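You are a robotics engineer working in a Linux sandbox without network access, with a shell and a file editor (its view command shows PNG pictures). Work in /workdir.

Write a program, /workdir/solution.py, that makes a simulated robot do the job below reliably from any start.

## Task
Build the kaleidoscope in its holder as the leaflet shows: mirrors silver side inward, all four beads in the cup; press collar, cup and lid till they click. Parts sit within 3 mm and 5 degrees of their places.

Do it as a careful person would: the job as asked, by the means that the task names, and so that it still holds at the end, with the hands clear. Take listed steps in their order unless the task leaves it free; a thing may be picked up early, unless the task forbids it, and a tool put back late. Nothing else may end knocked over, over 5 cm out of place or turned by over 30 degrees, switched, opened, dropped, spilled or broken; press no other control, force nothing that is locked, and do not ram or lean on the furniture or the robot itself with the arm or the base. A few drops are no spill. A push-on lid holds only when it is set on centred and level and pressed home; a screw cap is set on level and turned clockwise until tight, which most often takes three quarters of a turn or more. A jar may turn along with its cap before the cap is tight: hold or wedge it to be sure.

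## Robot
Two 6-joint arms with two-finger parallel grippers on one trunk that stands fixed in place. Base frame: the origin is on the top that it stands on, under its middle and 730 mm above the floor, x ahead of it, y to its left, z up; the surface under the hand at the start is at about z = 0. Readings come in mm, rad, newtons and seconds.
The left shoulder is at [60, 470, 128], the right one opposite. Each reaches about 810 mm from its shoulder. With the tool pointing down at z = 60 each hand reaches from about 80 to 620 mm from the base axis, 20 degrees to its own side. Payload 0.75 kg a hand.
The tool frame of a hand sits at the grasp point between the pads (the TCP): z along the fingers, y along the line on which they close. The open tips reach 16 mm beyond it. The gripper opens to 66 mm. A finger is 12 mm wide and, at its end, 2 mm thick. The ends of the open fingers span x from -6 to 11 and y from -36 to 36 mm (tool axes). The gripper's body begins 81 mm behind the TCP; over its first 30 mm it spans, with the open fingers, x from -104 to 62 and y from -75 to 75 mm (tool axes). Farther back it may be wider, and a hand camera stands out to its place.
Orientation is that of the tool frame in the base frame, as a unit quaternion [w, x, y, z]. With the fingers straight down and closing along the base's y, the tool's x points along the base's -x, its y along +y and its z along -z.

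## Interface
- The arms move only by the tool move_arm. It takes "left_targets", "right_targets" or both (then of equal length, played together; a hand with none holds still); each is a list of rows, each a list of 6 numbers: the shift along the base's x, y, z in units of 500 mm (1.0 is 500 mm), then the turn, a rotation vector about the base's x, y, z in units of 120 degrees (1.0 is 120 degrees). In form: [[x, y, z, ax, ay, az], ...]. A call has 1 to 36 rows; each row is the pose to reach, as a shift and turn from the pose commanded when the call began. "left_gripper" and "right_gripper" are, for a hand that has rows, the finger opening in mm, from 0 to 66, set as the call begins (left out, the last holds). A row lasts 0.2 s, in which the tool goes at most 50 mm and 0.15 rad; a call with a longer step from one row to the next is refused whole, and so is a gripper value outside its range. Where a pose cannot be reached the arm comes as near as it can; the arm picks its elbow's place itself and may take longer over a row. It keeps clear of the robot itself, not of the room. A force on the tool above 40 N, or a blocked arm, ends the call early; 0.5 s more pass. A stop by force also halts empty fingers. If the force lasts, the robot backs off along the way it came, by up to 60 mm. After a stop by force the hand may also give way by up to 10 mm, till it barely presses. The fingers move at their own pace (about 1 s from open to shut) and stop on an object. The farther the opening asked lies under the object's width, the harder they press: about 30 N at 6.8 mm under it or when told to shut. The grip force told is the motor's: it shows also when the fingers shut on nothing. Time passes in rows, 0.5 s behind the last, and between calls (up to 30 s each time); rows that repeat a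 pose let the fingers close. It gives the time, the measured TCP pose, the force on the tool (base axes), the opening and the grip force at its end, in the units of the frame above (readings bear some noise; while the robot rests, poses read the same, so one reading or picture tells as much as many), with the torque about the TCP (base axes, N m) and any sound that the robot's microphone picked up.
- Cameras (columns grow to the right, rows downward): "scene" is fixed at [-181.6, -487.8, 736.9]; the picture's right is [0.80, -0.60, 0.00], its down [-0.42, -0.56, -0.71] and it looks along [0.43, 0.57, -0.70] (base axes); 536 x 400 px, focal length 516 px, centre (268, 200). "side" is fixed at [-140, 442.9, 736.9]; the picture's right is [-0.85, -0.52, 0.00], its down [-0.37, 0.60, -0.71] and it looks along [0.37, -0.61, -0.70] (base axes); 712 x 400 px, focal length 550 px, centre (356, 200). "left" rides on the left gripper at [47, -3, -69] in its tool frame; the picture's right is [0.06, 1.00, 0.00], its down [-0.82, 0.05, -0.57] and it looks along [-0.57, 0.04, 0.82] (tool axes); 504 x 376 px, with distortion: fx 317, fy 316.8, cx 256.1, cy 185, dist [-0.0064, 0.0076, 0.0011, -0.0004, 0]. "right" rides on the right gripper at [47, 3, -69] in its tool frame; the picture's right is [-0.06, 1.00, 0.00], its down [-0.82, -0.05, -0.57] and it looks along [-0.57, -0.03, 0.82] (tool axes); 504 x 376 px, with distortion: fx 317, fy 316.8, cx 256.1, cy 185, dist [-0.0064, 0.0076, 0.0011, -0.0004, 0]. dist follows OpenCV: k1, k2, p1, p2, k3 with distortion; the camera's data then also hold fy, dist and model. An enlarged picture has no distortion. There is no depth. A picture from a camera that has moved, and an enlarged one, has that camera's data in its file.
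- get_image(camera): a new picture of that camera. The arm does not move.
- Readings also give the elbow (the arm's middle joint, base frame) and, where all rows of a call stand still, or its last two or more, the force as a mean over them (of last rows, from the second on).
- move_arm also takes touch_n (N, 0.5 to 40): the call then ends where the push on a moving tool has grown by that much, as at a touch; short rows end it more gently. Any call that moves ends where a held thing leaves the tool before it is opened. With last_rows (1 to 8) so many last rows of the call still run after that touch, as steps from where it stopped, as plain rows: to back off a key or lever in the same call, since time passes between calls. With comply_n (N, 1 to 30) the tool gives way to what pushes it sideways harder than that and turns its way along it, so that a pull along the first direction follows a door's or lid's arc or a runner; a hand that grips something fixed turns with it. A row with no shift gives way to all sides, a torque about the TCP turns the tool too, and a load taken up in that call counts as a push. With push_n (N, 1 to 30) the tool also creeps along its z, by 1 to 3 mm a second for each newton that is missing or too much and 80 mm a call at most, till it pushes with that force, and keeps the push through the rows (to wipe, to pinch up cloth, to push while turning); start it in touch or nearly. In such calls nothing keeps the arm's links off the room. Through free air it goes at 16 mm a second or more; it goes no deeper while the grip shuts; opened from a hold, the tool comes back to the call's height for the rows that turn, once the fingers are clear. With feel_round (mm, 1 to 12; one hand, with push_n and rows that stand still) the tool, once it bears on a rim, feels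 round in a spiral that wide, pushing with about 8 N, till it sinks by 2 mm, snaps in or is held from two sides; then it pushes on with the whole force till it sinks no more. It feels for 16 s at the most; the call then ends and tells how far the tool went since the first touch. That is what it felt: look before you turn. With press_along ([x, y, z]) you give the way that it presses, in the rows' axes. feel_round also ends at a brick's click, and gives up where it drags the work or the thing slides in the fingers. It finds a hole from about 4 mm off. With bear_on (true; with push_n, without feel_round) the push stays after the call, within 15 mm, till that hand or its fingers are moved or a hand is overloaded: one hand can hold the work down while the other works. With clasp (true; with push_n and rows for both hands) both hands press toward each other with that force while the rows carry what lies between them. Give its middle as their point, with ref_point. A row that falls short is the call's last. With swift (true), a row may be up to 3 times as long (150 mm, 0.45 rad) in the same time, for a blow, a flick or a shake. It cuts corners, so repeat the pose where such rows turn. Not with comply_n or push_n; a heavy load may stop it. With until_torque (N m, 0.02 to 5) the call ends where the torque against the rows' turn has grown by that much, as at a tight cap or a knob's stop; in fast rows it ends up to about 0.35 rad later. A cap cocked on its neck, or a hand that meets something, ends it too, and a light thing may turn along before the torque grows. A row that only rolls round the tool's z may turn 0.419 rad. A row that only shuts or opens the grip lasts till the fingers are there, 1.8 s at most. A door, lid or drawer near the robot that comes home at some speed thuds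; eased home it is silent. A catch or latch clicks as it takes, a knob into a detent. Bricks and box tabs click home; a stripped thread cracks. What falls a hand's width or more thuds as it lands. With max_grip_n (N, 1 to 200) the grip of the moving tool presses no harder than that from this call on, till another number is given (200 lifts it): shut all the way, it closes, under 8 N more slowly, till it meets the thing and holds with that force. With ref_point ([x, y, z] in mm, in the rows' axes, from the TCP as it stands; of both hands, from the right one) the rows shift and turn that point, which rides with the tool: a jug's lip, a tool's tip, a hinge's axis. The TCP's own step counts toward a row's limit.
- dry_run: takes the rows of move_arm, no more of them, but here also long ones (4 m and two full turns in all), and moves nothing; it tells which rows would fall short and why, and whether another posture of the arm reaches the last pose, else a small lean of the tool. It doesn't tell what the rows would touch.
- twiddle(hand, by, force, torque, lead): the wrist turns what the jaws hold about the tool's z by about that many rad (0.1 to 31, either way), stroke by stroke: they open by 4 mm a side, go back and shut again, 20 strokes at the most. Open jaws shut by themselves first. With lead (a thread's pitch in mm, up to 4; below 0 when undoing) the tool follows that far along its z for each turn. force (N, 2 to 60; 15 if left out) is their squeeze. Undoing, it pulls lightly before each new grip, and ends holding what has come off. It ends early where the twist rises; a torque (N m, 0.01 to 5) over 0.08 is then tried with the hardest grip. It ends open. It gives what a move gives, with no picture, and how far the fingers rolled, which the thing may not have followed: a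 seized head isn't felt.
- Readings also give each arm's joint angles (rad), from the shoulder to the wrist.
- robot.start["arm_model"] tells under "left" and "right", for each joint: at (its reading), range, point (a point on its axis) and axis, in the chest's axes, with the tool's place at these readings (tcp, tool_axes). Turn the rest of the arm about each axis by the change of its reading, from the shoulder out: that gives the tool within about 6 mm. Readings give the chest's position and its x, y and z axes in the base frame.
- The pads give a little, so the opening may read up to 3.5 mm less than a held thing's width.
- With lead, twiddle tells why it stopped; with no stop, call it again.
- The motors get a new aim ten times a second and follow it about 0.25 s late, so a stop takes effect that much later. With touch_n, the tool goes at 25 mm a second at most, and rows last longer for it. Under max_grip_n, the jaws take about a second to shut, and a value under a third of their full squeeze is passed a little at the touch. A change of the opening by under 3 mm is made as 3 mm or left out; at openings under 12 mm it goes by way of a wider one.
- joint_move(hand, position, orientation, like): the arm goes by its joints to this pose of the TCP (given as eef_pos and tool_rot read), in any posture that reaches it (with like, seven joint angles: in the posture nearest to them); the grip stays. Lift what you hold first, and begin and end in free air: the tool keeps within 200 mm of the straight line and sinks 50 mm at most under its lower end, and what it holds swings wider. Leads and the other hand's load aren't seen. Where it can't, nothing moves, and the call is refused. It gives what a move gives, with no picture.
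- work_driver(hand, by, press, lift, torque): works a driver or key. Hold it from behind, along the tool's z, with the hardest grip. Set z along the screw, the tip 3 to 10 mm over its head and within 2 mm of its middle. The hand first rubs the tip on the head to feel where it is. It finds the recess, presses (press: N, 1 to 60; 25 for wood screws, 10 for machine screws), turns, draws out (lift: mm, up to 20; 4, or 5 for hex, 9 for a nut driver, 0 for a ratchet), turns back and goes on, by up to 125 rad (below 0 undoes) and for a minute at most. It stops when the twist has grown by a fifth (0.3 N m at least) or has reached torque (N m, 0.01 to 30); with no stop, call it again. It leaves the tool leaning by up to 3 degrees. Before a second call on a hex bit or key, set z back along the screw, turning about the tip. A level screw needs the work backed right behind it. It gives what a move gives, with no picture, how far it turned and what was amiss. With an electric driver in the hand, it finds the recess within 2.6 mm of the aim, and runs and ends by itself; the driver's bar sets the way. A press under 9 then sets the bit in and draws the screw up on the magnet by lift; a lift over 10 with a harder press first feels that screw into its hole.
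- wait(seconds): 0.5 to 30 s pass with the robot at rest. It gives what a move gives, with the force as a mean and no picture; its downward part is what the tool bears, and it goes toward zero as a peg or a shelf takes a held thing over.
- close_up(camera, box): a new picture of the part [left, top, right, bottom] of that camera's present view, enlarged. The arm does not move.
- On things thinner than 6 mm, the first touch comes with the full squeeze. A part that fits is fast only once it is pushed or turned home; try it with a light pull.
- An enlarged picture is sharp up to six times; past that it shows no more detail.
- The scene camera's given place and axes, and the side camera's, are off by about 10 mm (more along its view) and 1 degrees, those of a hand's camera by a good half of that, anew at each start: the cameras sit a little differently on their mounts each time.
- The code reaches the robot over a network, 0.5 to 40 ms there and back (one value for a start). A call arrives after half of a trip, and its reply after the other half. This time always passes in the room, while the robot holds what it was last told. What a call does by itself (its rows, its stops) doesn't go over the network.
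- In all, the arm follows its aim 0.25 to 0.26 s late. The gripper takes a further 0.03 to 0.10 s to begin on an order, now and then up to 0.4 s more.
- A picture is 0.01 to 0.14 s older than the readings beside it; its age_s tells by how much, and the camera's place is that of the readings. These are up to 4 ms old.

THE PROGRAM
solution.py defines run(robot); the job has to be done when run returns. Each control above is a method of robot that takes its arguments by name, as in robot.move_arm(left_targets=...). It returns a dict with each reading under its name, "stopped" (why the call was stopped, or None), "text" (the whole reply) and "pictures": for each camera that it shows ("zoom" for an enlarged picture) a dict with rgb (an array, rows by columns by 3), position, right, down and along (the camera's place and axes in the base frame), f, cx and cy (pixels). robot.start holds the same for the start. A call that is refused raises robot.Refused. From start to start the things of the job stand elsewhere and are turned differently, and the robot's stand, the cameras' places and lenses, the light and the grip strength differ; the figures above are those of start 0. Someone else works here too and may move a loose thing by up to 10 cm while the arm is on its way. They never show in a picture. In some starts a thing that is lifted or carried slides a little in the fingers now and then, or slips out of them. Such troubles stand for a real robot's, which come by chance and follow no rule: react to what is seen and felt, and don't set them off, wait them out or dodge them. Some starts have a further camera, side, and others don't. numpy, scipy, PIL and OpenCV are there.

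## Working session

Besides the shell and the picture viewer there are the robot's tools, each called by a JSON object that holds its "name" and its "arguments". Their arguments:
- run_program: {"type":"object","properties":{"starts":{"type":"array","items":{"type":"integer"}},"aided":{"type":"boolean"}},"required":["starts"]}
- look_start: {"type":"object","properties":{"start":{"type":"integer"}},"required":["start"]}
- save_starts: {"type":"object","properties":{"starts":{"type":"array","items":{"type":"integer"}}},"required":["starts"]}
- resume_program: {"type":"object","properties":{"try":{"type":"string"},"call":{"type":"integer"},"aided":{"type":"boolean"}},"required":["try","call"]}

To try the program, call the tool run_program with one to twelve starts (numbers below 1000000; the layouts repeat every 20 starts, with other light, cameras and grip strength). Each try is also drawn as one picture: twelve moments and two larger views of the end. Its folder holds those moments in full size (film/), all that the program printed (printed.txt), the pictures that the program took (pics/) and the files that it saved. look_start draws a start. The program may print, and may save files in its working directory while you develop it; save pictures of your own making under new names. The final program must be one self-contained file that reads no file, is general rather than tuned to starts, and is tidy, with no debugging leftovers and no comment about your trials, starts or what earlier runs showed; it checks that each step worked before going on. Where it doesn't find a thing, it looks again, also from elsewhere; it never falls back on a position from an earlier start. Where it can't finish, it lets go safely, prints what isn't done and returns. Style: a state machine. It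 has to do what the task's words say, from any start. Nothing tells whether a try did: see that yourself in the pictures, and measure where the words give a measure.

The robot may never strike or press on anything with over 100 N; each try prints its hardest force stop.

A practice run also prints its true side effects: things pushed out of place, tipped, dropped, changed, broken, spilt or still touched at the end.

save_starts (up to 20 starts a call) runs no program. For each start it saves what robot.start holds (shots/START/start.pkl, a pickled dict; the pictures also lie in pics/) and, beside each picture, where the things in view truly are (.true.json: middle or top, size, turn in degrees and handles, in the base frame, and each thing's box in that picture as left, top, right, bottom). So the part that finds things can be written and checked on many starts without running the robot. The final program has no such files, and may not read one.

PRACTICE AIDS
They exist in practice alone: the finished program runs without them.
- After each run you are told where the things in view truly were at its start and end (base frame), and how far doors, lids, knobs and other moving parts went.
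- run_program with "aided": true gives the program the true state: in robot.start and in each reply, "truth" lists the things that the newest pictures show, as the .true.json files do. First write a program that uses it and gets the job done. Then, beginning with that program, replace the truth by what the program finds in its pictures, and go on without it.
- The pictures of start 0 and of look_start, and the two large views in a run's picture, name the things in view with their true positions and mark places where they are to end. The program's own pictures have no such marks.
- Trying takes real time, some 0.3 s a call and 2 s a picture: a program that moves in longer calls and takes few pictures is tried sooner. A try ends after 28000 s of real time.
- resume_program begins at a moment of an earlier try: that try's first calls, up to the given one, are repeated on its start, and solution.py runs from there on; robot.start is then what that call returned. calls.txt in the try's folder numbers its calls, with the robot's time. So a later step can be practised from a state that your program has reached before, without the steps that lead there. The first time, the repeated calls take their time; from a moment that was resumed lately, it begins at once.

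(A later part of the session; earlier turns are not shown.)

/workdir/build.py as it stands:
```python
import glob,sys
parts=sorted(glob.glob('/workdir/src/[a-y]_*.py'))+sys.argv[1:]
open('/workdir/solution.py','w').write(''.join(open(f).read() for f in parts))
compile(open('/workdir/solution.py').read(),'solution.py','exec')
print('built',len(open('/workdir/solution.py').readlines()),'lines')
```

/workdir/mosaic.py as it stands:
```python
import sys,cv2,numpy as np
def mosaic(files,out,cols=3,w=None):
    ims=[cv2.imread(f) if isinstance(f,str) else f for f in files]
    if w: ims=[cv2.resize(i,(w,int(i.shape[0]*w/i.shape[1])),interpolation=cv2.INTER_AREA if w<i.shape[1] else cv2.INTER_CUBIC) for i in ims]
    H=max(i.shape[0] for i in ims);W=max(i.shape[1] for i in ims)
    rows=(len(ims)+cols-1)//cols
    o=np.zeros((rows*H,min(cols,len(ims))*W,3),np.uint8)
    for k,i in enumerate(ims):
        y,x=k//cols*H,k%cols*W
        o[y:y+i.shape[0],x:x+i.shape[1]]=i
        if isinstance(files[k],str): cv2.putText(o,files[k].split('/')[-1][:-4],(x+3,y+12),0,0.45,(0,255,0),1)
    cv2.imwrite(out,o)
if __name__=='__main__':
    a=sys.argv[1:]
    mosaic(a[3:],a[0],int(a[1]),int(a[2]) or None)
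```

```bash
cd /workdir; L=runs/011_start101/log.txt; wc -l $L; awk '/^choose mirror 1/{p=0} /^approach mirror 1/{p=1} p' $L | cut -c1-150; awk '/^approach collar/{p=1} /^approach cup/{p=0} p' $L | sed -n '/^aim/,$p' | cut -c1-900
```

```text
480 runs/011_start101/log.txt
approach mirror 1 left t=47 n=13
   grip 16.0 -> 15.5 0.0
   learn v10 (216, 0.78) [0.27 0.19 1.06] [ 0.35 -0.1  -0.04]
   again mirror 1 [30. 75. 12.] z[0. 0. 0.] -> [30.23 75.51 12.3 ] z[ 0.11 -0.2  0. ]
   line [ 30.46  75.1  128.3 ] err [-0.19 -0.61 -0.04] [-0.07  0.01  0.03] F [ 0.3 -1.   3.6] 
   learn v11 (197, 0.77) [-0.08  0.4  -0.28] [-0.05 -0.05  0.04]
   again mirror 1 [30.23 75.51 12.3 ] z[ 0.11 -0.2  0. ] -> [30.08 76.23 12.88] z[ 0.19 -0.5  0. ]
take mirror 1 left t=63 n=16
   line [ 30.44  75.29 119.87] err [ 0.63  0.17 -0.65] [-0.08 -0.08 -0.06] F [ 0.6 -1.7  3.1] 
   settle 0 [ 0.68  0.04 14.35] -> [ 0.68  0.04 14.35] True
   line [ 30.39  75.41 106.87] err [ 0.89 -0.1   0.16] [-0.16 -0.12 -0.05] F [ 1.2 -1.2  4. ] 
   settle 1 [ 0.9  -0.12  2.16] -> [0.55 0.38 1.95] True
   line [ 30.93  75.82 104.87] err [ 0.22 -0.4   0.38] [-0.13 -0.06  0.06] F [ 0.8 -1.8  3.4] 
   grip 0 -> 1.3 33.1
   line [ 30.95  75.47 139.81] err [-1.38  1.78 -2.19] [0.5  0.18 0.04] F [ 0.4 -1.2 -5.3] 
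carry_over mirror 1 left t=71 n=22
   line [ 29.57  77.25 216.  ] err [-0.43  0.51 -0.55] [ 0.01  0.07 -0.07] F [-0.5 -0.6 -5.2] 
   learn v12 (152, 0.84) [0.24 0.09 0.32] [-0.08 -0.    0.04]
   held [-0.97 0.18 89.41] z[ 1.43 -0.23 -0. ]
   line [ 11.97  -1.26 212.4 ] err [-0.28 -0.63  0.71] [-0.19  0.04  0.04] F [ 0.3 -3.1  4.3] 
aim mirror 1 left t=75 n=25
   learn v13 (251, 0.97) [-0.46 -0.68 -1.55] [ 0.42 -0.05  0.1 ]
   held [ 0.55 -0.68 80.83] z[ 0.95 -0.04 -0. ]
   settle 2 [-1.54  0.34 19.88] -> [-0.41 -0.14 17.28] True
   line [ 12.58  -1.88 191.71] err [-0.58 -0.86  4.41] [-0.33 -0.15 -0.08] F [  3.3 -12.8   7.9] 
   settle 2 [-0.36 -1.32  4.4 ] -> [-0.31  0.25  4.61] True
   learn v14 (262, 0.96) [ 0.01  0.17 -0.19] [-0.05  0.    0.01]
   held [ 0.85 -0.88 77.74] z[ 1.07 -0.11 -0. ]
   line [ 12.92  -2.26 185.11] err [ 0.56 -0.78  1.24] [-0.43 -0.16 -0.05] F [-0.3 -1.4  5. ] 
   settle 6 [ 0.79 -1.37  1.22] -> [ 0.44  0.01 -1.7 ] True
insert mirror 1 left t=87 n=37
   line [ 12.92  -2.26 174.61] err [-0.02 -1.87  1.33] [-0.21  0.02  0.05] F [ 2.9 -8.   0.9] 
   line [ 12.92  -2.26 142.71] err [ 0.45 -0.47  3.62] [-0.57 -0.1  -0.08] F [ 2.9 -6.5  2.6] 
   line [ 12.92  -2.26 107.71] err [ 0.11 -0.43  1.39] [-0.41 -0.15 -0.23] F [-0.1 -1.9  9.9] 
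   line [12.92 -2.26 92.71] err [ 0.65 -1.63 16.08] [-1.49 -0.66 -0.07] F [-1.3  4.4 24.1] 
release mirror 1 left t=93 n=41
   grip 9 -> 8.7 0.0
   line [ 12.99  -3.98 154.1 ] err [ 0.37 -0.35 -5.21] [ 0.57  0.05 -0.12] F [ 0.3 -2.3 -5.2] 
check mirror 1 left t=98 n=43
   grip 66 -> 66.0 0.1
   learn v15 (362, 0.91) [-0.52  0.   -0.28] [-0.05 -0.06  0.02]
aim collar left t=228 n=124
   learn v31 (107, 0.79) [ 0.31 -0.14 -0.23] [0.05 0.05 0.01]
   held [ 0.13 -0.02 16.32] z[-0.13 0.07 -0. ]
   settle 1 [ 1.36 -1.07 16.56] -> [ 0.9   0.24 15.94] True
   line [  0.04  -0.08 127.22] err [ 0.16 -0.62  0.55] [-0.23 -0.03  0.15] F [ 0.7 -1.2  4. ] 
   settle 2 [ 0.17 -0.68  0.55] -> [ 0.04 -0.37 -0.69] True
   learn v32 (78, 0.7) [ 0.02 -0.22 -0.08] [ 0.01  0.01 -0.01]
   held [ 0.12 -0.01 16.33] z[-0.14 0.08 -0. ]
   line [  0.03  -0.08 123.73] err [ 0.44 -0.8   1.03] [-0.1  -0.09 -0.19] F [ 0.8 -0.1  3.3] 
   settle 4 [ 0.46 -0.83  1.03] -> [ 0.2  -0.34 -2.35] True
insert collar left t=237 n=133
   line [  0.03  -0.08 113.23] err [-0.55 -0.81  0.7 ] [-0.01 -0.06 -0.32] F [ 0.2 -1.1  4.5] 
press collar left t=238 n=134
   ! None {'push_n': 10, 'press_along': [0.003516275361488622, -0.032883940308893835, -0.9994529915295384]} [] F [ 0.71 -2.46 12.67] tip [ 0.61 -2.58 112.16] z[ 0.37 -0.78 -0. ] w 55.5
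"clock: 240.6\nleft_eef_pos: [181.2, 30.0, 127.6]\nleft_tool_rot: [0.016, 0.519, 0.855, -0.018]\nleft_contact_force: [0.4, -2.4, 11.8]\nleft_mean force: [0.71, -2.46, 12.67]\nleft_moment: [0.02, -0.07, -0.01]\nleft_gripper_width: 55.5\nleft_grasp_force: 32.8\nleft_joint angles: [1.3, 0.332, 0.0, 1.457, 0.003, 1.306, 0.208]\nleft_elbow: [101.0, 322.0, 392.1]\nright_eef_pos: [271.1, -398.6, 247.5]\nright_tool_rot: [0.004, 0.014, 1.0, -0.016]\nright_contact_force: [0.2, 0.6, 0.8]\nright_mean force: [0.04, 0.18, -0.08]\nright_moment: [0.01, -0.01, -0.03]\nright_gripper_width: 66.0\nright_grasp_force: 0.0\nright_joint angles: [0.356, -0.447, 0.0, 1.941, -0.033, 1.651, 0.38]\nright_elbow: [-11.1, -495.9, 424.1]\nleft joints allow a turn about the tool's z of: [3.142, -2.793]\nchest position: [-0.1, 0.1, 127.9]\nchest axes: [[1.0, 0.0, 0.0001], [0.0, 1.0, 0.0], [-0.0001, 0.0, 1.0]]"
   ! None {'push_n': 16, 'press_along': [0.00408919733816765, -0.03276658404861209, -0.9994546660228845]} [] F [ 0.9  -2.38 17.65] tip [ 0.82 -3.09 112.05] z[ 0.5 -1.24 -0. ] w 55.5
   ! None {'push_n': 22, 'press_along': [0.004458483511059956, -0.03269520028723023, -0.9994554246203079]} [('heard', 'snap')] F [ 0.42 -0.73 22.8 ] tip [ 1.89 -4.39 108.58] z[ 0.71 -1.96 -0. ] w 55.2
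   ! None {'push_n': 28, 'press_along': [0.005077811738492389, -0.03253302478798329, -0.9994577620520505]} [] F [-0.57  2.15 29.74] tip [ 3.16 -5.78 105.27] z[ 0.89 -2.59 -0. ] w 54.7
   ! None {'push_n': 30, 'press_along': [0.0056338964700350285, -0.032384811119352624, -0.9994595955912019]} [] F [-0.54  2.81 32.99] tip [ 2.68 -6.23 104.99] z[ 0.72 -2.76 -0. ] w 54.7
release collar left t=251 n=139
   grip 66 -> 65.7 0.1
   line [  0.4   -1.66 125.61] err [ -2.29   8.34 -34.42] [ 3.83  1.07 -0.22] F [ 0.2 -1.2 -5.2] 
check collar left t=255 n=141
   grip 66 -> 65.7 0.1
   learn v33 (77, 0.71) [ 0.03 -0.04 -0.03] [0.02 0.   0.01]
choose collar left t=257 n=142
   line [  0.5   -0.92 170.  ] err [-0.01  1.2  -0.77] [0.05 0.05 0.12] F [ 0.7 -2.  -4.1] 
```

View /workdir/runs/011_start101/film.png

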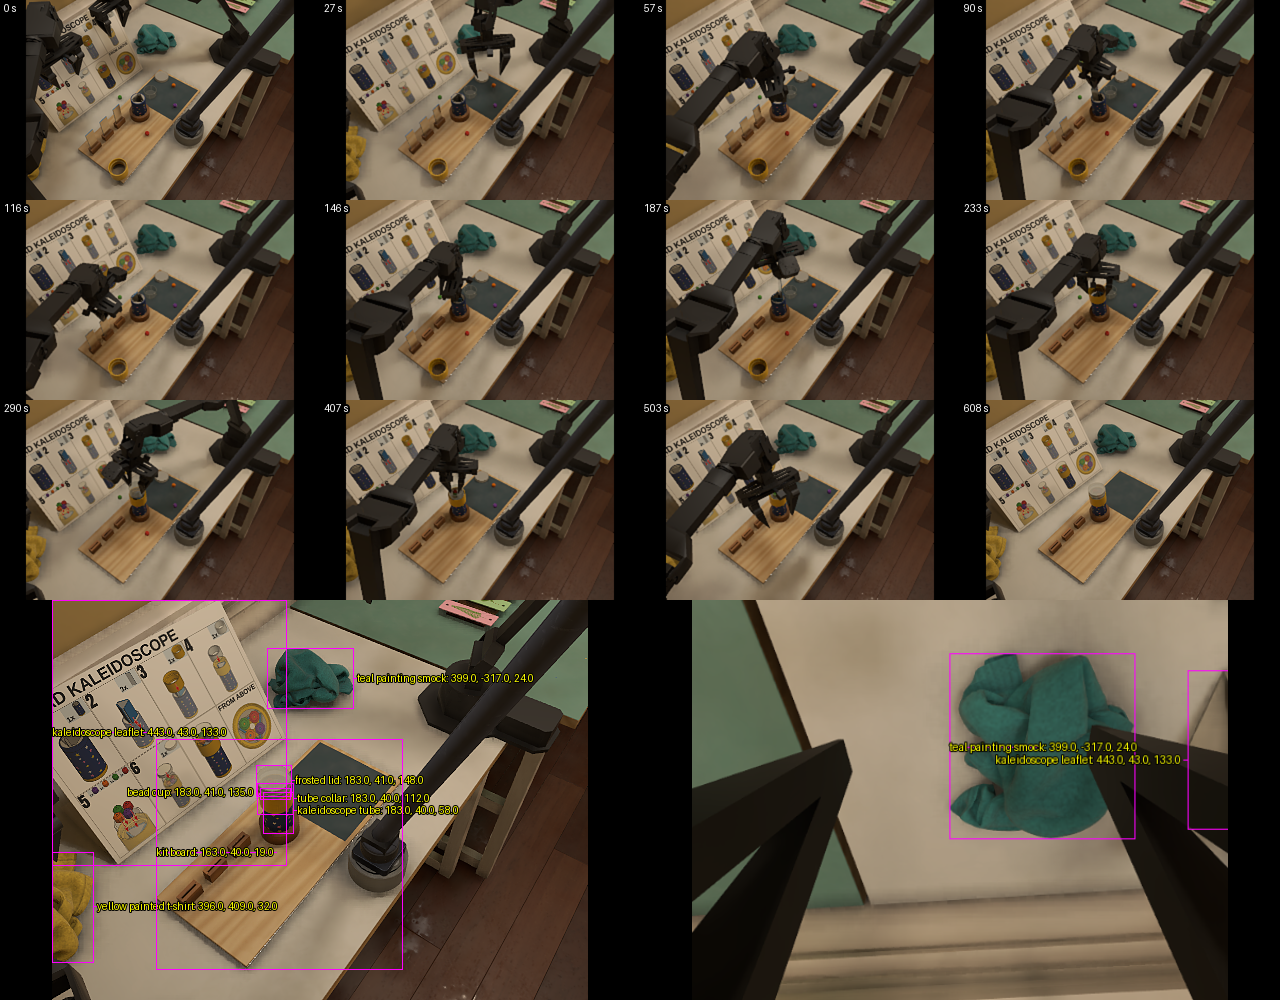

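```bash
cd /workdir && wc -l src/*.py dev/*.py dv.py build.py && cat src/g_job.py
```

```text
   85 src/a_geometry.py
  245 src/b_edges.py
  112 src/c_kit.py
  304 src/d_arm.py
  214 src/e_parts.py
  120 src/f_plan.py
  332 src/g_job.py
   24 dev/an_lag.py
   35 dev/an_parts.py
   25 dev/an_parts2.py
   34 dev/an_rings.py
   47 dev/common.py
   20 dev/loo.py
   14 dev/t_find.py
   24 dev/t_plan.py
   52 dev/trace.py
   83 dev/z1.py
   31 dev/z2.py
   24 dev/z3.py
   12 dev/z4.py
   99 dv.py
    5 build.py
 1941 total


# ---------------------------------------------------------------- the job

SLOT_OFFSET, MIRROR_SEAT, COLLAR_SEAT, CUP_SEAT, LID_SEAT = 11.8, 15.0, 94.0, 120.0, 141.0
CUP_FLOOR, CUP_RIM, BEAD_CIRCLE = CUP_SEAT + 3.9, CUP_SEAT + CUP.height, 12.6
MOUTHS = {"mirror": TUBE_TOP, "collar": TUBE_TOP, "cup": COLLAR_SEAT + COLLAR.height, "bead": CUP_RIM, "lid": CUP_RIM}
PRESS_FORCES = (10, 16, 22, 28, 30)
MOST_TRIES = 8

# Views of the left arm, mirrored for the right: the spot looked at, distance, yaw and slant in degrees.
SURVEY = [((-10, 50), 330, -90, 22), ((30, 110), 330, -150, 20), ((-10, 170), 300, -80, 8),
          ((-60, 120), 330, -20, 15), ((-20, 130), 320, 45, 22)]


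class Unfinished(Exception):
    pass


class Job:
    """The state machine: each state does one step, checks it, and returns the state that follows."""

    def __init__(self, robot):
        self.robot = robot
        self.arms = [Arm(robot, hand) for hand in ("left", "right")]
        self.parts = [Part(f"mirror {k + 1}", MIRROR, pose(rotation=rot(Z * k * 120 * DEG)) @ pose((SLOT_OFFSET, 0, MIRROR_SEAT)),
                           pose(stand)) for k, stand in enumerate(STANDS)]
        self.parts += [Part("collar", COLLAR, pose(COLLAR_SEAT * Z)), Part("cup", CUP, pose(CUP_SEAT * Z))]
        self.parts += [Part(colour, BEAD, pose((BEAD_CIRCLE, 0, CUP_RIM - 2))) for colour in BEAD_COLOURS]
        self.parts += [Part("lid", LID, pose(LID_SEAT * Z))]
        self.arm = self.part = self.grasp = self.held = None
        self.views = []

    # ---- getting about

    def others(self):
        return [part for part in self.parts if part is not self.part]

    def top(self):
        """The height of the tallest thing that stands on the table."""
        standing = self.parts if self.held is None else self.others()
        return max([TUBE_TOP] + [part.place[2, 3] + part.kind.height for part in standing if part.place is not None])

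    def cruise(self, kind=None):
        return self.top() + (GRIPS["mirror"][0] + 10 if kind is MIRROR else 40)

    def travel(self, target):
        """Goes up, across above everything, and down to the target."""
        arm, height = self.arm, self.cruise(None if self.held is None else self.part.kind)
        here = arm.tip()
        if here[2, 3] < height - 3:
            arm.line_to(shifted(here, Z * (height - here[2, 3])), step=25)
        joints = arm.posture_for(shifted(target, Z * max(0, height - target[2, 3])))
        if joints is None or arm.sweep_to(joints):
            return False
        return target[2, 3] > height or not arm.line_to(target, step=20)

    def park_pose(self, arm):
        return arm.true.base() @ pose((270, 390 * np.sign(arm.chain.points[0][1]), 230), DOWN)

    def use(self, arm):
        """Parks the arm that worked last, unless it is this one."""
        if self.arm not in (None, arm):
            self.travel(self.park_pose(self.arm))
        self.arm = arm

    # ---- looking

    def capped(self):
        return any(part.built for part in self.parts if part.kind is COLLAR)

    def look(self):
        view = self.arm.picture()
        if self.held is not None:
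            hide(view, self.part.kind, self.arm.tip() @ self.held)
        self.arm.learn_from(view, self.capped())
        self.arm.place_view(view)
        return view

    def survey_poses(self, arm):
        side = np.sign(arm.chain.points[0][1])
        for (x, y), distance, yaw, slant in SURVEY:
            turn = rot(Z * side * yaw * DEG) @ rot(Y * (35 - slant) * DEG) @ DOWN
            camera = pose(rotation=turn) @ arm.mount
            yield pose((x, side * y, BOARD_TOP) - camera[:3, 2] * distance - camera[:3, 3], turn)

    def find(self, part, views):
        """Looks for a loose part all over the table."""
        if part.kind is BEAD:
            return find_bead(part.name, views, (0, BOARD_TOP), on_table)
        taken = [(other.middle(), other.kind.radius) for other in self.parts
                 if other is not part and other.place is not None and other.kind in (COLLAR, LID, CUP)]
        return find_round(part.kind, views, taken + [(np.zeros(3), HOLDER_RADIUS)])

    def find_again(self, part, views):
        """Looks for a loose part close to where it was."""
        if part.kind is BEAD:
            return find_bead(part.name, views, (0, BOARD_TOP),
                             lambda foot: on_table(foot) and np.linalg.norm(foot - part.place[:3, 3]) < 25)
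        if part.kind is not MIRROR:
            return fit_round(part.kind, views, part.middle())[0]
        return fit_mirror(views, part.place, BOARD_TOP + STAND_HIGH[2])

    def find_held(self, view):
        """Finds how the part lies between the fingers."""
        view = copy.copy(view)
        view.pose = self.arm.mount
        if self.part.kind is BEAD:
            return self.held if abs(self.arm.opening - 14.5) < 4 else None
        if self.part.kind is MIRROR:
            view.free = np.ones_like(view.free)
        elif abs(self.arm.opening + 1 - 2 * self.part.kind.radius) > 4:
            return None
        return fit_held(self.part.kind, view, self.held)

    # ---- states

    def calibrate(self):
        """Finds the kit, and learns both arms' true poses from views of it."""
        kit = search_kit(View(self.robot.start["pictures"]["scene"])).pose
        for arm in self.arms:
            arm.true.stand = inv(pose(kit[:3, 3] * (1, 1, 0), rot(Z * rotvec(kit[:3, :3])[2])))
            arm.sweep_to(arm.posture_for(self.park_pose(arm)))
            arm.anchor()
        for arm in self.arms[::-1]:
            self.use(arm)
            views = [arm.picture() for target in self.survey_poses(arm) if self.travel(target)]
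            arm.mount = fit_mount(views, arm.opening, arm.mount)[0]
            for view in views:
                arm.place_view(view)
                arm.learn_from(view)
            for view in views:
                arm.place_view(view)
            if len(arm.true.seen) < 3:
                raise Unfinished(f"the {arm.hand} hand's camera does not find the kit")
            self.views += views
        return self.find_parts

    def find_parts(self):
        for kind in (COLLAR, LID, CUP, BEAD):
            for part in self.parts:
                if part.kind is kind and not part.built:
                    part.place = self.find(part, self.views)
        return self.choose

    def look_around(self):
        """Takes new views of the whole table."""
        self.views = []
        for arm in sorted(self.arms, key=lambda arm: arm is not self.arm):
            self.use(arm)
            arm.grip(66)
            self.views += [self.look() for target in self.survey_poses(arm) if self.travel(target)]
        for part in self.parts:
            if part.kind is not MIRROR and not part.built:
                part.place = None
        for part in self.parts:
            if part.kind is MIRROR and not part.built:
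                part.place = None
        return self.find_parts

    def choose(self):
        """Takes up the next part of the leaflet, and chooses the arm and the grasp for it."""
        self.part = part = next((part for part in self.parts if not part.built), None)
        if part is None:
            return self.finish
        part.tries += 1
        if part.tries > MOST_TRIES:
            raise Unfinished(f"the {part.name} could not be built in")
        if part.place is None:
            return self.look_around
        if part.kind is BEAD:
            part.seat = pose(free_spot([other.place for other in self.parts if other.kind is BEAD and other.built]))
        self.grasp = choose_grasp(part, self.others(), self.arms, self.cruise(part.kind))
        if self.grasp is None:
            raise Unfinished(f"the {part.name} cannot be reached")
        self.use(self.grasp.arm)
        return self.approach

    def over_part(self, rise):
        """The grasp's pose, drawn back till the fingertips are that far over the part's top."""
        part = self.part
        return shifted(self.grasp.pick, part.place[:3, 2] * (part.kind.height - GRIPS[part.kind.name][0] + rise))

    def approach(self):
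        """Comes down toward the part in two stages, and finds it anew at each."""
        arm, part = self.arm, self.part
        arm.grip(self.grasp.opening)
        for rise in (60, 14):
            if not (self.travel(self.over_part(rise)) if rise == 60 else not arm.line_to(self.over_part(rise))):
                return self.look_around
            view = self.look()
            place = self.find_again(part, [view])
            if place is None:
                part.place = None if part.kind is MIRROR else self.find(part, [view])
                return self.choose
            hold = inv(part.place) @ self.grasp.pick
            turn = place[:3, :3] if part.kind is MIRROR else swing(part.place[:3, 2], place[:3, 2]) @ part.place[:3, :3]
            moved = np.linalg.norm(place[:3, 3] - part.place[:3, 3]) + 50 * angle_between(place[:3, 2], part.place[:3, 2])
            part.place = pose(place[:3, 3], turn)
            if moved > 8:
                return self.choose
            self.grasp = self.grasp._replace(pick=part.place @ hold)
        return self.take

    def take(self):
        """Lowers the fingers round the part, shuts them and lifts it."""
        arm, part, pick = self.arm, self.part, self.grasp.pick
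        way = -part.place[:3, 2]
        arm.line_to(self.over_part(5))
        arm.settle(pick, np.zeros(3), way, 0.8)
        arm.line_to(shifted(pick, -2 * way), step=6)
        arm.settle(pick, np.zeros(3), way, 0.8, rounds=4)
        for _ in range(3):
            short = (pick[:3, 3] - arm.tip()[:3, 3]) @ way
            if short > 1.2:
                arm.line_to(shifted(arm.tip(), short * way))
        if (pick[:3, 3] - arm.tip()[:3, 3]) @ way > 3.5:
            arm.line_to(self.over_part(30))
            return self.look_around
        arm.grip(0)
        self.held = inv(arm.tip()) @ part.place
        self.held[1, 3] = 0
        arm.line_to(shifted(arm.tip(), -way * (35 if part.kind is MIRROR else 15)), step=8)
        part.place = None
        return self.carry_over

    def seated_tip(self, rise):
        """The tip's pose with the part that high over its seat, turned as planned."""
        part = self.part
        now = self.grasp.put @ self.held
        turn = part.seat[:3, :3] if part.kind is MIRROR else swing(now[:3, 2], Z) @ now[:3, :3]
        return pose(part.seat[:3, 3] + rise * Z, turn) @ inv(self.held)

    def over_mouth(self, rise):
        return self.seated_tip(MOUTHS[self.part.kind.name] + rise - self.part.seat[2, 3])

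    def carry_over(self):
        """Lifts the part clear, sees how it is held, and carries it over the tube."""
        arm, here = self.arm, self.arm.tip()
        arm.line_to(shifted(here, Z * max(0, self.cruise(self.part.kind) - here[2, 3])), step=25)
        self.held = self.find_held(self.look())
        if self.held is None:
            return self.lost
        self.travel(self.seated_tip(self.top() + 9 - self.part.seat[2, 3]))
        return self.aim

    def aim(self):
        """Lines the part up just over its mouth."""
        arm = self.arm
        for rise in (7, 3.5):
            self.held = self.find_held(self.look())
            if self.held is None:
                return self.lost
            if rise == 7:
                arm.settle(self.over_mouth(rise), self.held[:3, 3], Z, 1.0, rounds=5)
            arm.line_to(self.over_mouth(rise), step=6)
            arm.settle(self.over_mouth(rise), self.held[:3, 3], Z, 0.45)
        return self.release if self.part.kind is BEAD else self.insert

    def foot(self):
        return carry(self.arm.tip(), self.held[:3, 3])

    def insert(self):
        """Lowers the part into its mouth; if it bears on the rim, lifts it to aim anew."""
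        arm, part = self.arm, self.part
        arm.line_to(self.over_mouth(-7), step=4)
        if self.foot()[2] > MOUTHS[part.kind.name] - 3:
            arm.line_to(self.over_mouth(9), step=6)
            part.tries += 1
            if part.tries > MOST_TRIES:
                raise Unfinished(f"the {part.name} does not go in")
            return self.aim
        if part.kind is not MIRROR:
            return self.press
        for rise in (50, 15, 0):
            arm.line_to(self.seated_tip(rise), step=8)
        return self.release

    def press(self):
        """Presses ever harder till the part clicks."""
        for force in PRESS_FORCES:
            if self.arm.press(-Z, force):
                break
        return self.release

    def release(self):
        arm, part = self.arm, self.part
        if part.kind is BEAD:
            arm.line_to(self.seated_tip(0))
        arm.grip({"mirror": 9, "bead": 22}.get(part.kind.name, 66))
        self.held, part.place = None, part.seat
        arm.line_to(shifted(arm.tip(), 45 * Z), step=10)
        arm.anchor()
        return self.check

    def check(self):
        self.part.built = True
        self.arm.grip(66)
        view = self.look()
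        return self.choose

    def lost(self):
        self.arm.grip(66)
        return self.look_around

    def finish(self):
        self.use(None)
        return None


def free_spot(beads):
    return BEAD_CIRCLE * heading(len(beads) * 90 * DEG) + (CUP_RIM - 2) * Z


def fit_mirror(views, place, level):
    """The pose of a mirror that stands at about this place and shows above the level, or None."""
    def model(eye):
        edges = mirror_edges(eye)
        return pick(edges, edges.point[:, 2] + place[2, 3] > level + 2)

    fit = fit_pose(model, views, place, weights((0.5, 1, 0.5), np.array([0.7, 1, 1]) * DEG), (10, 4), MIRROR.contrast)
    return fit.pose if fit.found > 15 and fit.share > 0.4 else None


def run(robot):
    job = Job(robot)
    state = job.calibrate
    try:
        while state is not None:
            state = state()
    except Unfinished as reason:
        print("Not done:", reason)
```

```bash
cd /workdir && cat src/d_arm.py
```

```text
# ---------------------------------------------------------------- one arm

JOINTS = [0, 1, 3, 4, 5, 6]
FRICTION_BAND = np.array([2.0, 10.5, 6.5, 2.8, 4.0, 3.5]) * 1e-3
SAG_PER_LEVER = np.array([0, -35, -28, 0, 0, 0]) * 1e-6
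ELBOW_LIMIT = 535.0


class Chain:
    """The arm as its motors read it, in the base frame."""

    def __init__(self, start, hand):
        model = start["arm_model"][hand]
        chest = pose(start["chest position"], np.array(start["chest axes"]).T)
        self.home = np.array(model["at"])[JOINTS]
        self.limits = np.array(model["range"])[JOINTS]
        self.points = carry(chest, np.array(model["point"])[JOINTS])
        self.axes = unit(np.array(model["axis"])[JOINTS] @ chest[:3, :3].T)
        self.tool = chest @ pose(model["tcp"], Rotation.from_matrix(np.array(model["tool_axes"]).T).as_matrix())

    def forward(self, joints, end=np.eye(4)):
        """The pose of a frame fixed to the tool, and its slope with the joints."""
        link, axes, points = np.eye(4), np.empty((6, 3)), np.empty((6, 3))
        for j, (axis, point) in enumerate(zip(self.axes, self.points)):
            axes[j], points[j] = link[:3, :3] @ axis, link[:3, :3] @ point + link[:3, 3]
            turn = rot(axis * (joints[j] - self.home[j]))
            link = link @ pose(point - turn @ point, turn)
        place = link @ self.tool @ end
        return place, np.r_[np.cross(axes, place[:3, 3] - points).T, axes.T]

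    def elbow(self, joints):
        point = self.points[2]
        for j in (1, 0):
            point = self.points[j] + rot(self.axes[j] * (joints[j] - self.home[j])) @ (point - self.points[j])
        return point


def solve_joints(forward, target, joints):
    """Newton's method; None where the target is out of reach."""
    scale = np.array([1, 1, 1, 200, 200, 200.0])
    for _ in range(40):
        place, slope = forward(joints)
        miss, slope = gap(target, place) * scale, slope * scale[:, None]
        if np.abs(miss).max() < 0.02:
            return joints
        step = np.linalg.solve(slope.T @ slope + 4 * np.eye(6), slope.T @ miss)
        joints = joints + step * min(1, 0.5 / np.abs(step).max())
    return None


class TrueArm:
    """Where the fingertips truly are in kit axes, learnt from pictures.

    The terms are the stand's pose, the tip's pose on the wrist, and each joint's offset, sag and
    gain. What they leave over is taken as a smooth function of the joints.
    """

    SPREAD = np.r_[[20] * 3, np.array([1, 1, 4]) * DEG, [1.5] * 3, [0.4 * DEG] * 3,
                   [2.5 * DEG] * 6, [0.7 * DEG] * 6, [0.4 * DEG] * 6]
    REST = np.r_[[0.4] * 3, [0.12 * DEG] * 3] ** 2
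    NOISE = np.r_[[0.12] * 3, [0.04 * DEG] * 3] ** 2
    REST_RANGE = np.array([0.25, 0.25, 0.4, 0.3, 0.4, 1.0])

    def __init__(self, chain, stand):
        self.chain, self.stand = chain, stand
        self.terms = np.zeros(30)
        self.seen, self.rest = [], np.zeros((0, 6))

    def base(self):
        return nudged(self.stand, self.terms[:6])

    def by_terms(self, joints):
        """The tip's pose, and its slopes with the joints and with the terms."""
        _, _, offset, sag, gain = self.terms.reshape(5, 6)
        lever, travel = self.chain.forward(joints)[1][2] / 300, joints - self.chain.home
        base = self.base()
        place, slope = self.chain.forward(joints + offset + sag * lever + gain * travel, nudged(TIP, self.terms[6:12]))
        place, slope = base @ place, np.kron(np.eye(2), base[:3, :3]) @ slope
        by_stand = np.eye(6)
        by_stand[:3, 3:] = np.cross(np.eye(3), place[:3, 3] - base[:3, 3]).T
        return place, slope, np.c_[by_stand, np.kron(np.eye(2), place[:3, :3]), slope, slope * lever, slope * travel]

    def elbow(self, joints):
        return carry(self.base(), self.chain.elbow(joints + self.terms[12:18]))

    def likeness(self, joints):
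        known = np.array([seen[0] for seen in self.seen]).reshape(-1, 6)
        return np.exp(-0.5 * np.sum(((known - joints) / self.REST_RANGE) ** 2, 1))

    def forward(self, joints):
        place, slope, _ = self.by_terms(joints)
        return nudged(place, self.likeness(joints) @ self.rest), slope

    def learn(self, joints, place, info):
        spread = np.linalg.inv(info + weights(30, 0.1)) + np.diag(self.NOISE)
        self.seen = self.seen[:8] + self.seen[8:][-50:] + [(joints, place, spread)]
        together = np.kron([self.likeness(seen[0]) for seen in self.seen], np.diag(self.REST))
        for k, seen in enumerate(self.seen):
            together[6 * k:6 * k + 6, 6 * k:6 * k + 6] += seen[2]
        trust = np.linalg.inv(together)
        for _ in range(3 if len(self.seen) < 6 else 1):
            guesses = [self.by_terms(seen[0]) for seen in self.seen]
            miss = np.concatenate([gap(seen[1], guess[0]) for seen, guess in zip(self.seen, guesses)])
            slope = np.concatenate([guess[2] for guess in guesses])
            step = np.linalg.solve(slope.T @ trust @ slope + np.diag(self.SPREAD ** -2.0),
                                   slope.T @ trust @ miss - self.terms / self.SPREAD ** 2)
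            self.terms = self.terms + step
        self.rest = (trust @ (miss - slope @ step)).reshape(-1, 6) * self.REST


class Arm:
    """Moves one hand to true poses of its fingertips, against the friction of the joints."""

    def __init__(self, robot, hand):
        self.robot, self.hand = robot, hand
        self.chain = Chain(robot.start, hand)
        self.true = TrueArm(self.chain, np.eye(4))
        self.read(robot.start)
        self.command = self.chain.forward(self.joints)[0]
        self.lag = np.zeros(6)
        self.mount = inv(self.command @ TIP) @ View(robot.start["pictures"][hand]).pose

    def read(self, reply):
        self.reply = reply
        joints = np.array(reply[self.hand + "_joint angles"])[JOINTS]
        place, slope = self.chain.forward(joints)
        miss = reply[self.hand + "_eef_pos"] - place[:3, 3]
        self.joints = joints + np.linalg.solve(slope[:3].T @ slope[:3] + 300.0 ** 2 * np.eye(6), slope[:3].T @ miss)
        self.opening = reply[self.hand + "_gripper_width"]
        self.force = np.array(reply.get(self.hand + "_mean force", reply[self.hand + "_contact_force"]))

    def tip(self):
        return self.true.forward(self.joints)[0]

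    def posture_for(self, target):
        """Joints that put the tip there, with the elbow up and the wrist not flipped, or None."""
        local = inv(self.true.base()) @ target
        wrist = local[:3, 3] - 216 * local[:3, 2] - self.chain.points[0]
        out = self.chain.points[4] - self.chain.points[0]
        seed = np.array([0, 0.4, 1.2, 0, 1.55, 0])
        seed[0] = self.chain.home[0] + self.chain.axes[0][2] * np.angle(complex(*wrist[:2]) / complex(*out[:2]))
        place, slope = self.chain.forward(seed)
        seed[5] = np.clip(Rotation.from_matrix(place[:3, :3].T @ local[:3, :3]).as_euler("ZYX")[0]
                          * np.sign(slope[3:, 5] @ place[:3, 2]), -3, 3)
        joints = solve_joints(self.true.forward, target, seed)
        if joints is None:
            return None
        joints[5] = (joints[5] + np.pi) % (2 * np.pi) - np.pi
        inside = np.all(joints > self.chain.limits[:, 0] + 0.08) and np.all(joints < self.chain.limits[:, 1] - 0.08)
        bent = joints[2] > 0.5 and joints[4] > 0.25
        return joints if inside and bent and self.true.elbow(joints)[1] < ELBOW_LIMIT else None

    def send(self, places, hold=1, **options):
        """Plays commanded poses of the TCP, split into calls; returns why it was stopped, if it was."""
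        dense, last = [], self.command
        for place in places:
            step = gap(place, last)
            count = int(max(np.linalg.norm(step[:3]) / 45, np.linalg.norm(step[3:]) / 0.14)) + 1
            dense += [nudged(last, step * k / count) for k in range(1, count + 1)]
            last = place
        dense += [last] * hold
        while dense:
            steps = [gap(place, self.command) for place in dense[:36]]
            count = next((k for k, step in enumerate(steps) if np.linalg.norm(step[3:]) > 2), len(steps))
            rows = [(step / np.repeat([500, 120 * DEG], 3)).tolist() for step in steps[:count]]
            reply = self.robot.move_arm(**{self.hand + "_targets": rows}, **options)
            self.command, dense = dense[count - 1], dense[count:]
            self.read(reply)
            if reply["stopped"]:
                self.command = self.chain.forward(self.joints)[0]
                return reply["stopped"]
        return None

    def anchor(self):
        """Gives the present command anew as a whole pose, so that later rows start from a known one."""
        turn = Rotation.from_matrix(self.command[:3, :3]).as_quat()
        self.read(self.robot.joint_move(hand=self.hand, position=self.command[:3, 3].tolist(),
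                                        orientation=np.roll(turn, 1).tolist(), like=self.reply[self.hand + "_joint angles"]))

    def rest_offset(self, joints):
        """How far from their command the joints would rest without friction."""
        return self.lag + SAG_PER_LEVER * self.chain.forward(joints)[1][2]

    def commanded_joints(self):
        joints = solve_joints(self.chain.forward, self.command, self.joints)
        return self.joints - self.rest_offset(self.joints) if joints is None else joints

    def follow(self, postures, hold=1, **options):
        """Goes through the postures, leading each joint by its friction."""
        places, last = [], self.joints
        lead, way, run = self.commanded_joints() + self.rest_offset(last) - last, np.zeros(6), np.zeros(6)
        for joints in postures:
            step = joints - last
            run = np.where(run * step < 0, 0, run) + step
            way = np.where(np.abs(run) > 0.3 * FRICTION_BAND, np.sign(run), way)
            lead = np.where(way != 0, way * FRICTION_BAND, lead.clip(-FRICTION_BAND, FRICTION_BAND))
            places.append(self.chain.forward(joints - self.rest_offset(joints) + lead)[0])
            last = joints
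        stopped = self.send(places, hold, **options)
        if not stopped:
            self.lag += 0.35 * (self.joints - last).clip(-0.006, 0.006)
        return stopped

    def line_to(self, target, step=12.0, **options):
        start = self.tip()
        whole = gap(target, start)
        count = int(max(np.linalg.norm(whole[:3]) / step, np.linalg.norm(whole[3:]) / 0.1)) + 1
        postures = [self.joints]
        for k in range(1, count + 1):
            postures.append(solve_joints(self.true.forward, nudged(start, whole * k / count), postures[-1]))
            if postures[-1] is None:
                return "out of reach"
        return self.follow(postures[1:], **options)

    def sweep_to(self, goal):
        """Takes the tip straight to its place in that posture, while the joints turn evenly."""
        start, end = self.tip()[:3, 3], self.true.forward(goal)[0][:3, 3]
        count = int(max(np.linalg.norm(end - start) / 30, np.abs(goal - self.joints).max() / 0.13)) + 1
        postures = []
        for share in np.arange(1, count + 1) / count:
            joints = self.joints + share * (goal - self.joints)
            place = pose(start + share * (end - start), self.true.forward(joints)[0][:3, :3])
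            straight = solve_joints(self.true.forward, place, joints)
            postures.append(joints if straight is None or straight[2] < 0.5 else straight)
        return self.follow(postures)

    def settle(self, target, point, way, tolerance, rounds=12):
        """Brings a point of the hand in line with its place in the target, by the waist and the wrist alone."""
        across = np.eye(3) - np.outer(way, way)
        for _ in range(rounds):
            place, slope = self.true.forward(self.joints)
            miss = across @ (carry(target, point) - carry(place, point))
            if np.linalg.norm(miss) < tolerance:
                return True
            slope = across @ (slope[:3] + np.cross(slope[3:].T, place[:3, :3] @ point).T)
            step = np.zeros(6)
            step[[0, 4]] = np.linalg.lstsq(slope[:, [0, 4]], miss, rcond=None)[0]
            if self.follow([self.joints + 0.8 * step.clip(-0.03, 0.03)]):
                break
        return False

    def grip(self, opening, **options):
        return self.send([self.command], hold=5, **{self.hand + "_gripper": float(opening)}, **options)

    def press(self, way, force):
        """Pushes along that way in kit axes; tells whether something clicked."""
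        along = self.chain.forward(self.joints)[0][:3, :3] @ self.tip()[:3, :3].T @ way
        self.send([self.command], hold=9, push_n=force, press_along=along.tolist())
        self.command = self.chain.forward(self.joints - self.rest_offset(self.joints))[0]
        return "click" in self.reply["text"].lower()

    def picture(self, middle=None, size=None):
        """A view from the hand's camera; with a middle and a size in mm, a close-up of that spot."""
        camera = self.tip() @ self.mount
        if middle is None:
            view = View(self.robot.get_image(camera=self.hand)["pictures"][self.hand])
        else:
            whole = View(self.robot.start["pictures"][self.hand])
            whole.pose = camera
            shape = np.array([whole.width, whole.height], float)
            half = shape * np.clip(size * whole.f / carry(inv(camera), middle)[2] / whole.height, 1 / 6, 1) / 2
            centre = np.clip(whole.project(middle), half, shape - half)
            box = np.r_[centre - half, centre + half].round().tolist()
            view = View(self.robot.close_up(camera=self.hand, box=box)["pictures"]["zoom"])
        view.joints, view.opening = self.joints, self.opening
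        self.place_view(view)
        return view

    def place_view(self, view, margin=0.7):
        """Gives a view of this hand its pose in kit axes, and masks the fingers in it."""
        view.pose, view.free = self.mount, np.ones_like(view.free)
        for side in (-1, 1):
            corners = finger_corners(view.opening, side, 36, 62)
            corners += margin * np.array([[1, 0, 1], [1, 0, 1], [1, -side, 1], [0, -side, 0], [0, -side, 0]])
            outline = view.project(np.r_[corners, [corners[-1] + 150 * side * Y, corners[0] + 150 * side * Y]])
            cv2.fillPoly(view.free, [outline.round().astype(np.int32)], 0)
        view.pose = self.true.forward(view.joints)[0] @ self.mount

    def learn_from(self, view, capped=False):
        """Fits the kit in a view of this hand, and so corrects the view's pose and the arm's model."""
        def model(eye):
            return kit_edges(eye, capped)

        def attempt(camera, prior, reaches):
            view.pose = camera
            fit = fit_pose(model, [view], np.eye(4), prior, reaches)
            return fit, inv(fit.pose) @ camera

        expected, trained = view.pose, len(self.true.seen) >= 3
        tries = [attempt(expected, weights(3, 0.7 * DEG), (7, 3))] if trained else []
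        if not trained or tries[0][0].share < 0.55:
            view.pose = expected
            aims = aim_candidates(model, np.eye(4), view, (3 if self.true.seen else 10) * DEG, 5 * DEG)
            tries += [attempt(aim, weights(30, 5 * DEG), (14, 7, 3)) for aim in aims]
        fit, camera = max(tries, key=lambda item: item[0].found, default=(None, None))
        view.pose = expected
        if fit is None or fit.found < 60 or fit.share < 0.5:
            return None
        tip = camera @ inv(self.mount)
        self.true.learn(view.joints, tip, moved_weights(fit.info, tip[:3, 3]) / 0.6 ** 2)
        view.pose = self.true.forward(view.joints)[0] @ self.mount
        return fit
```

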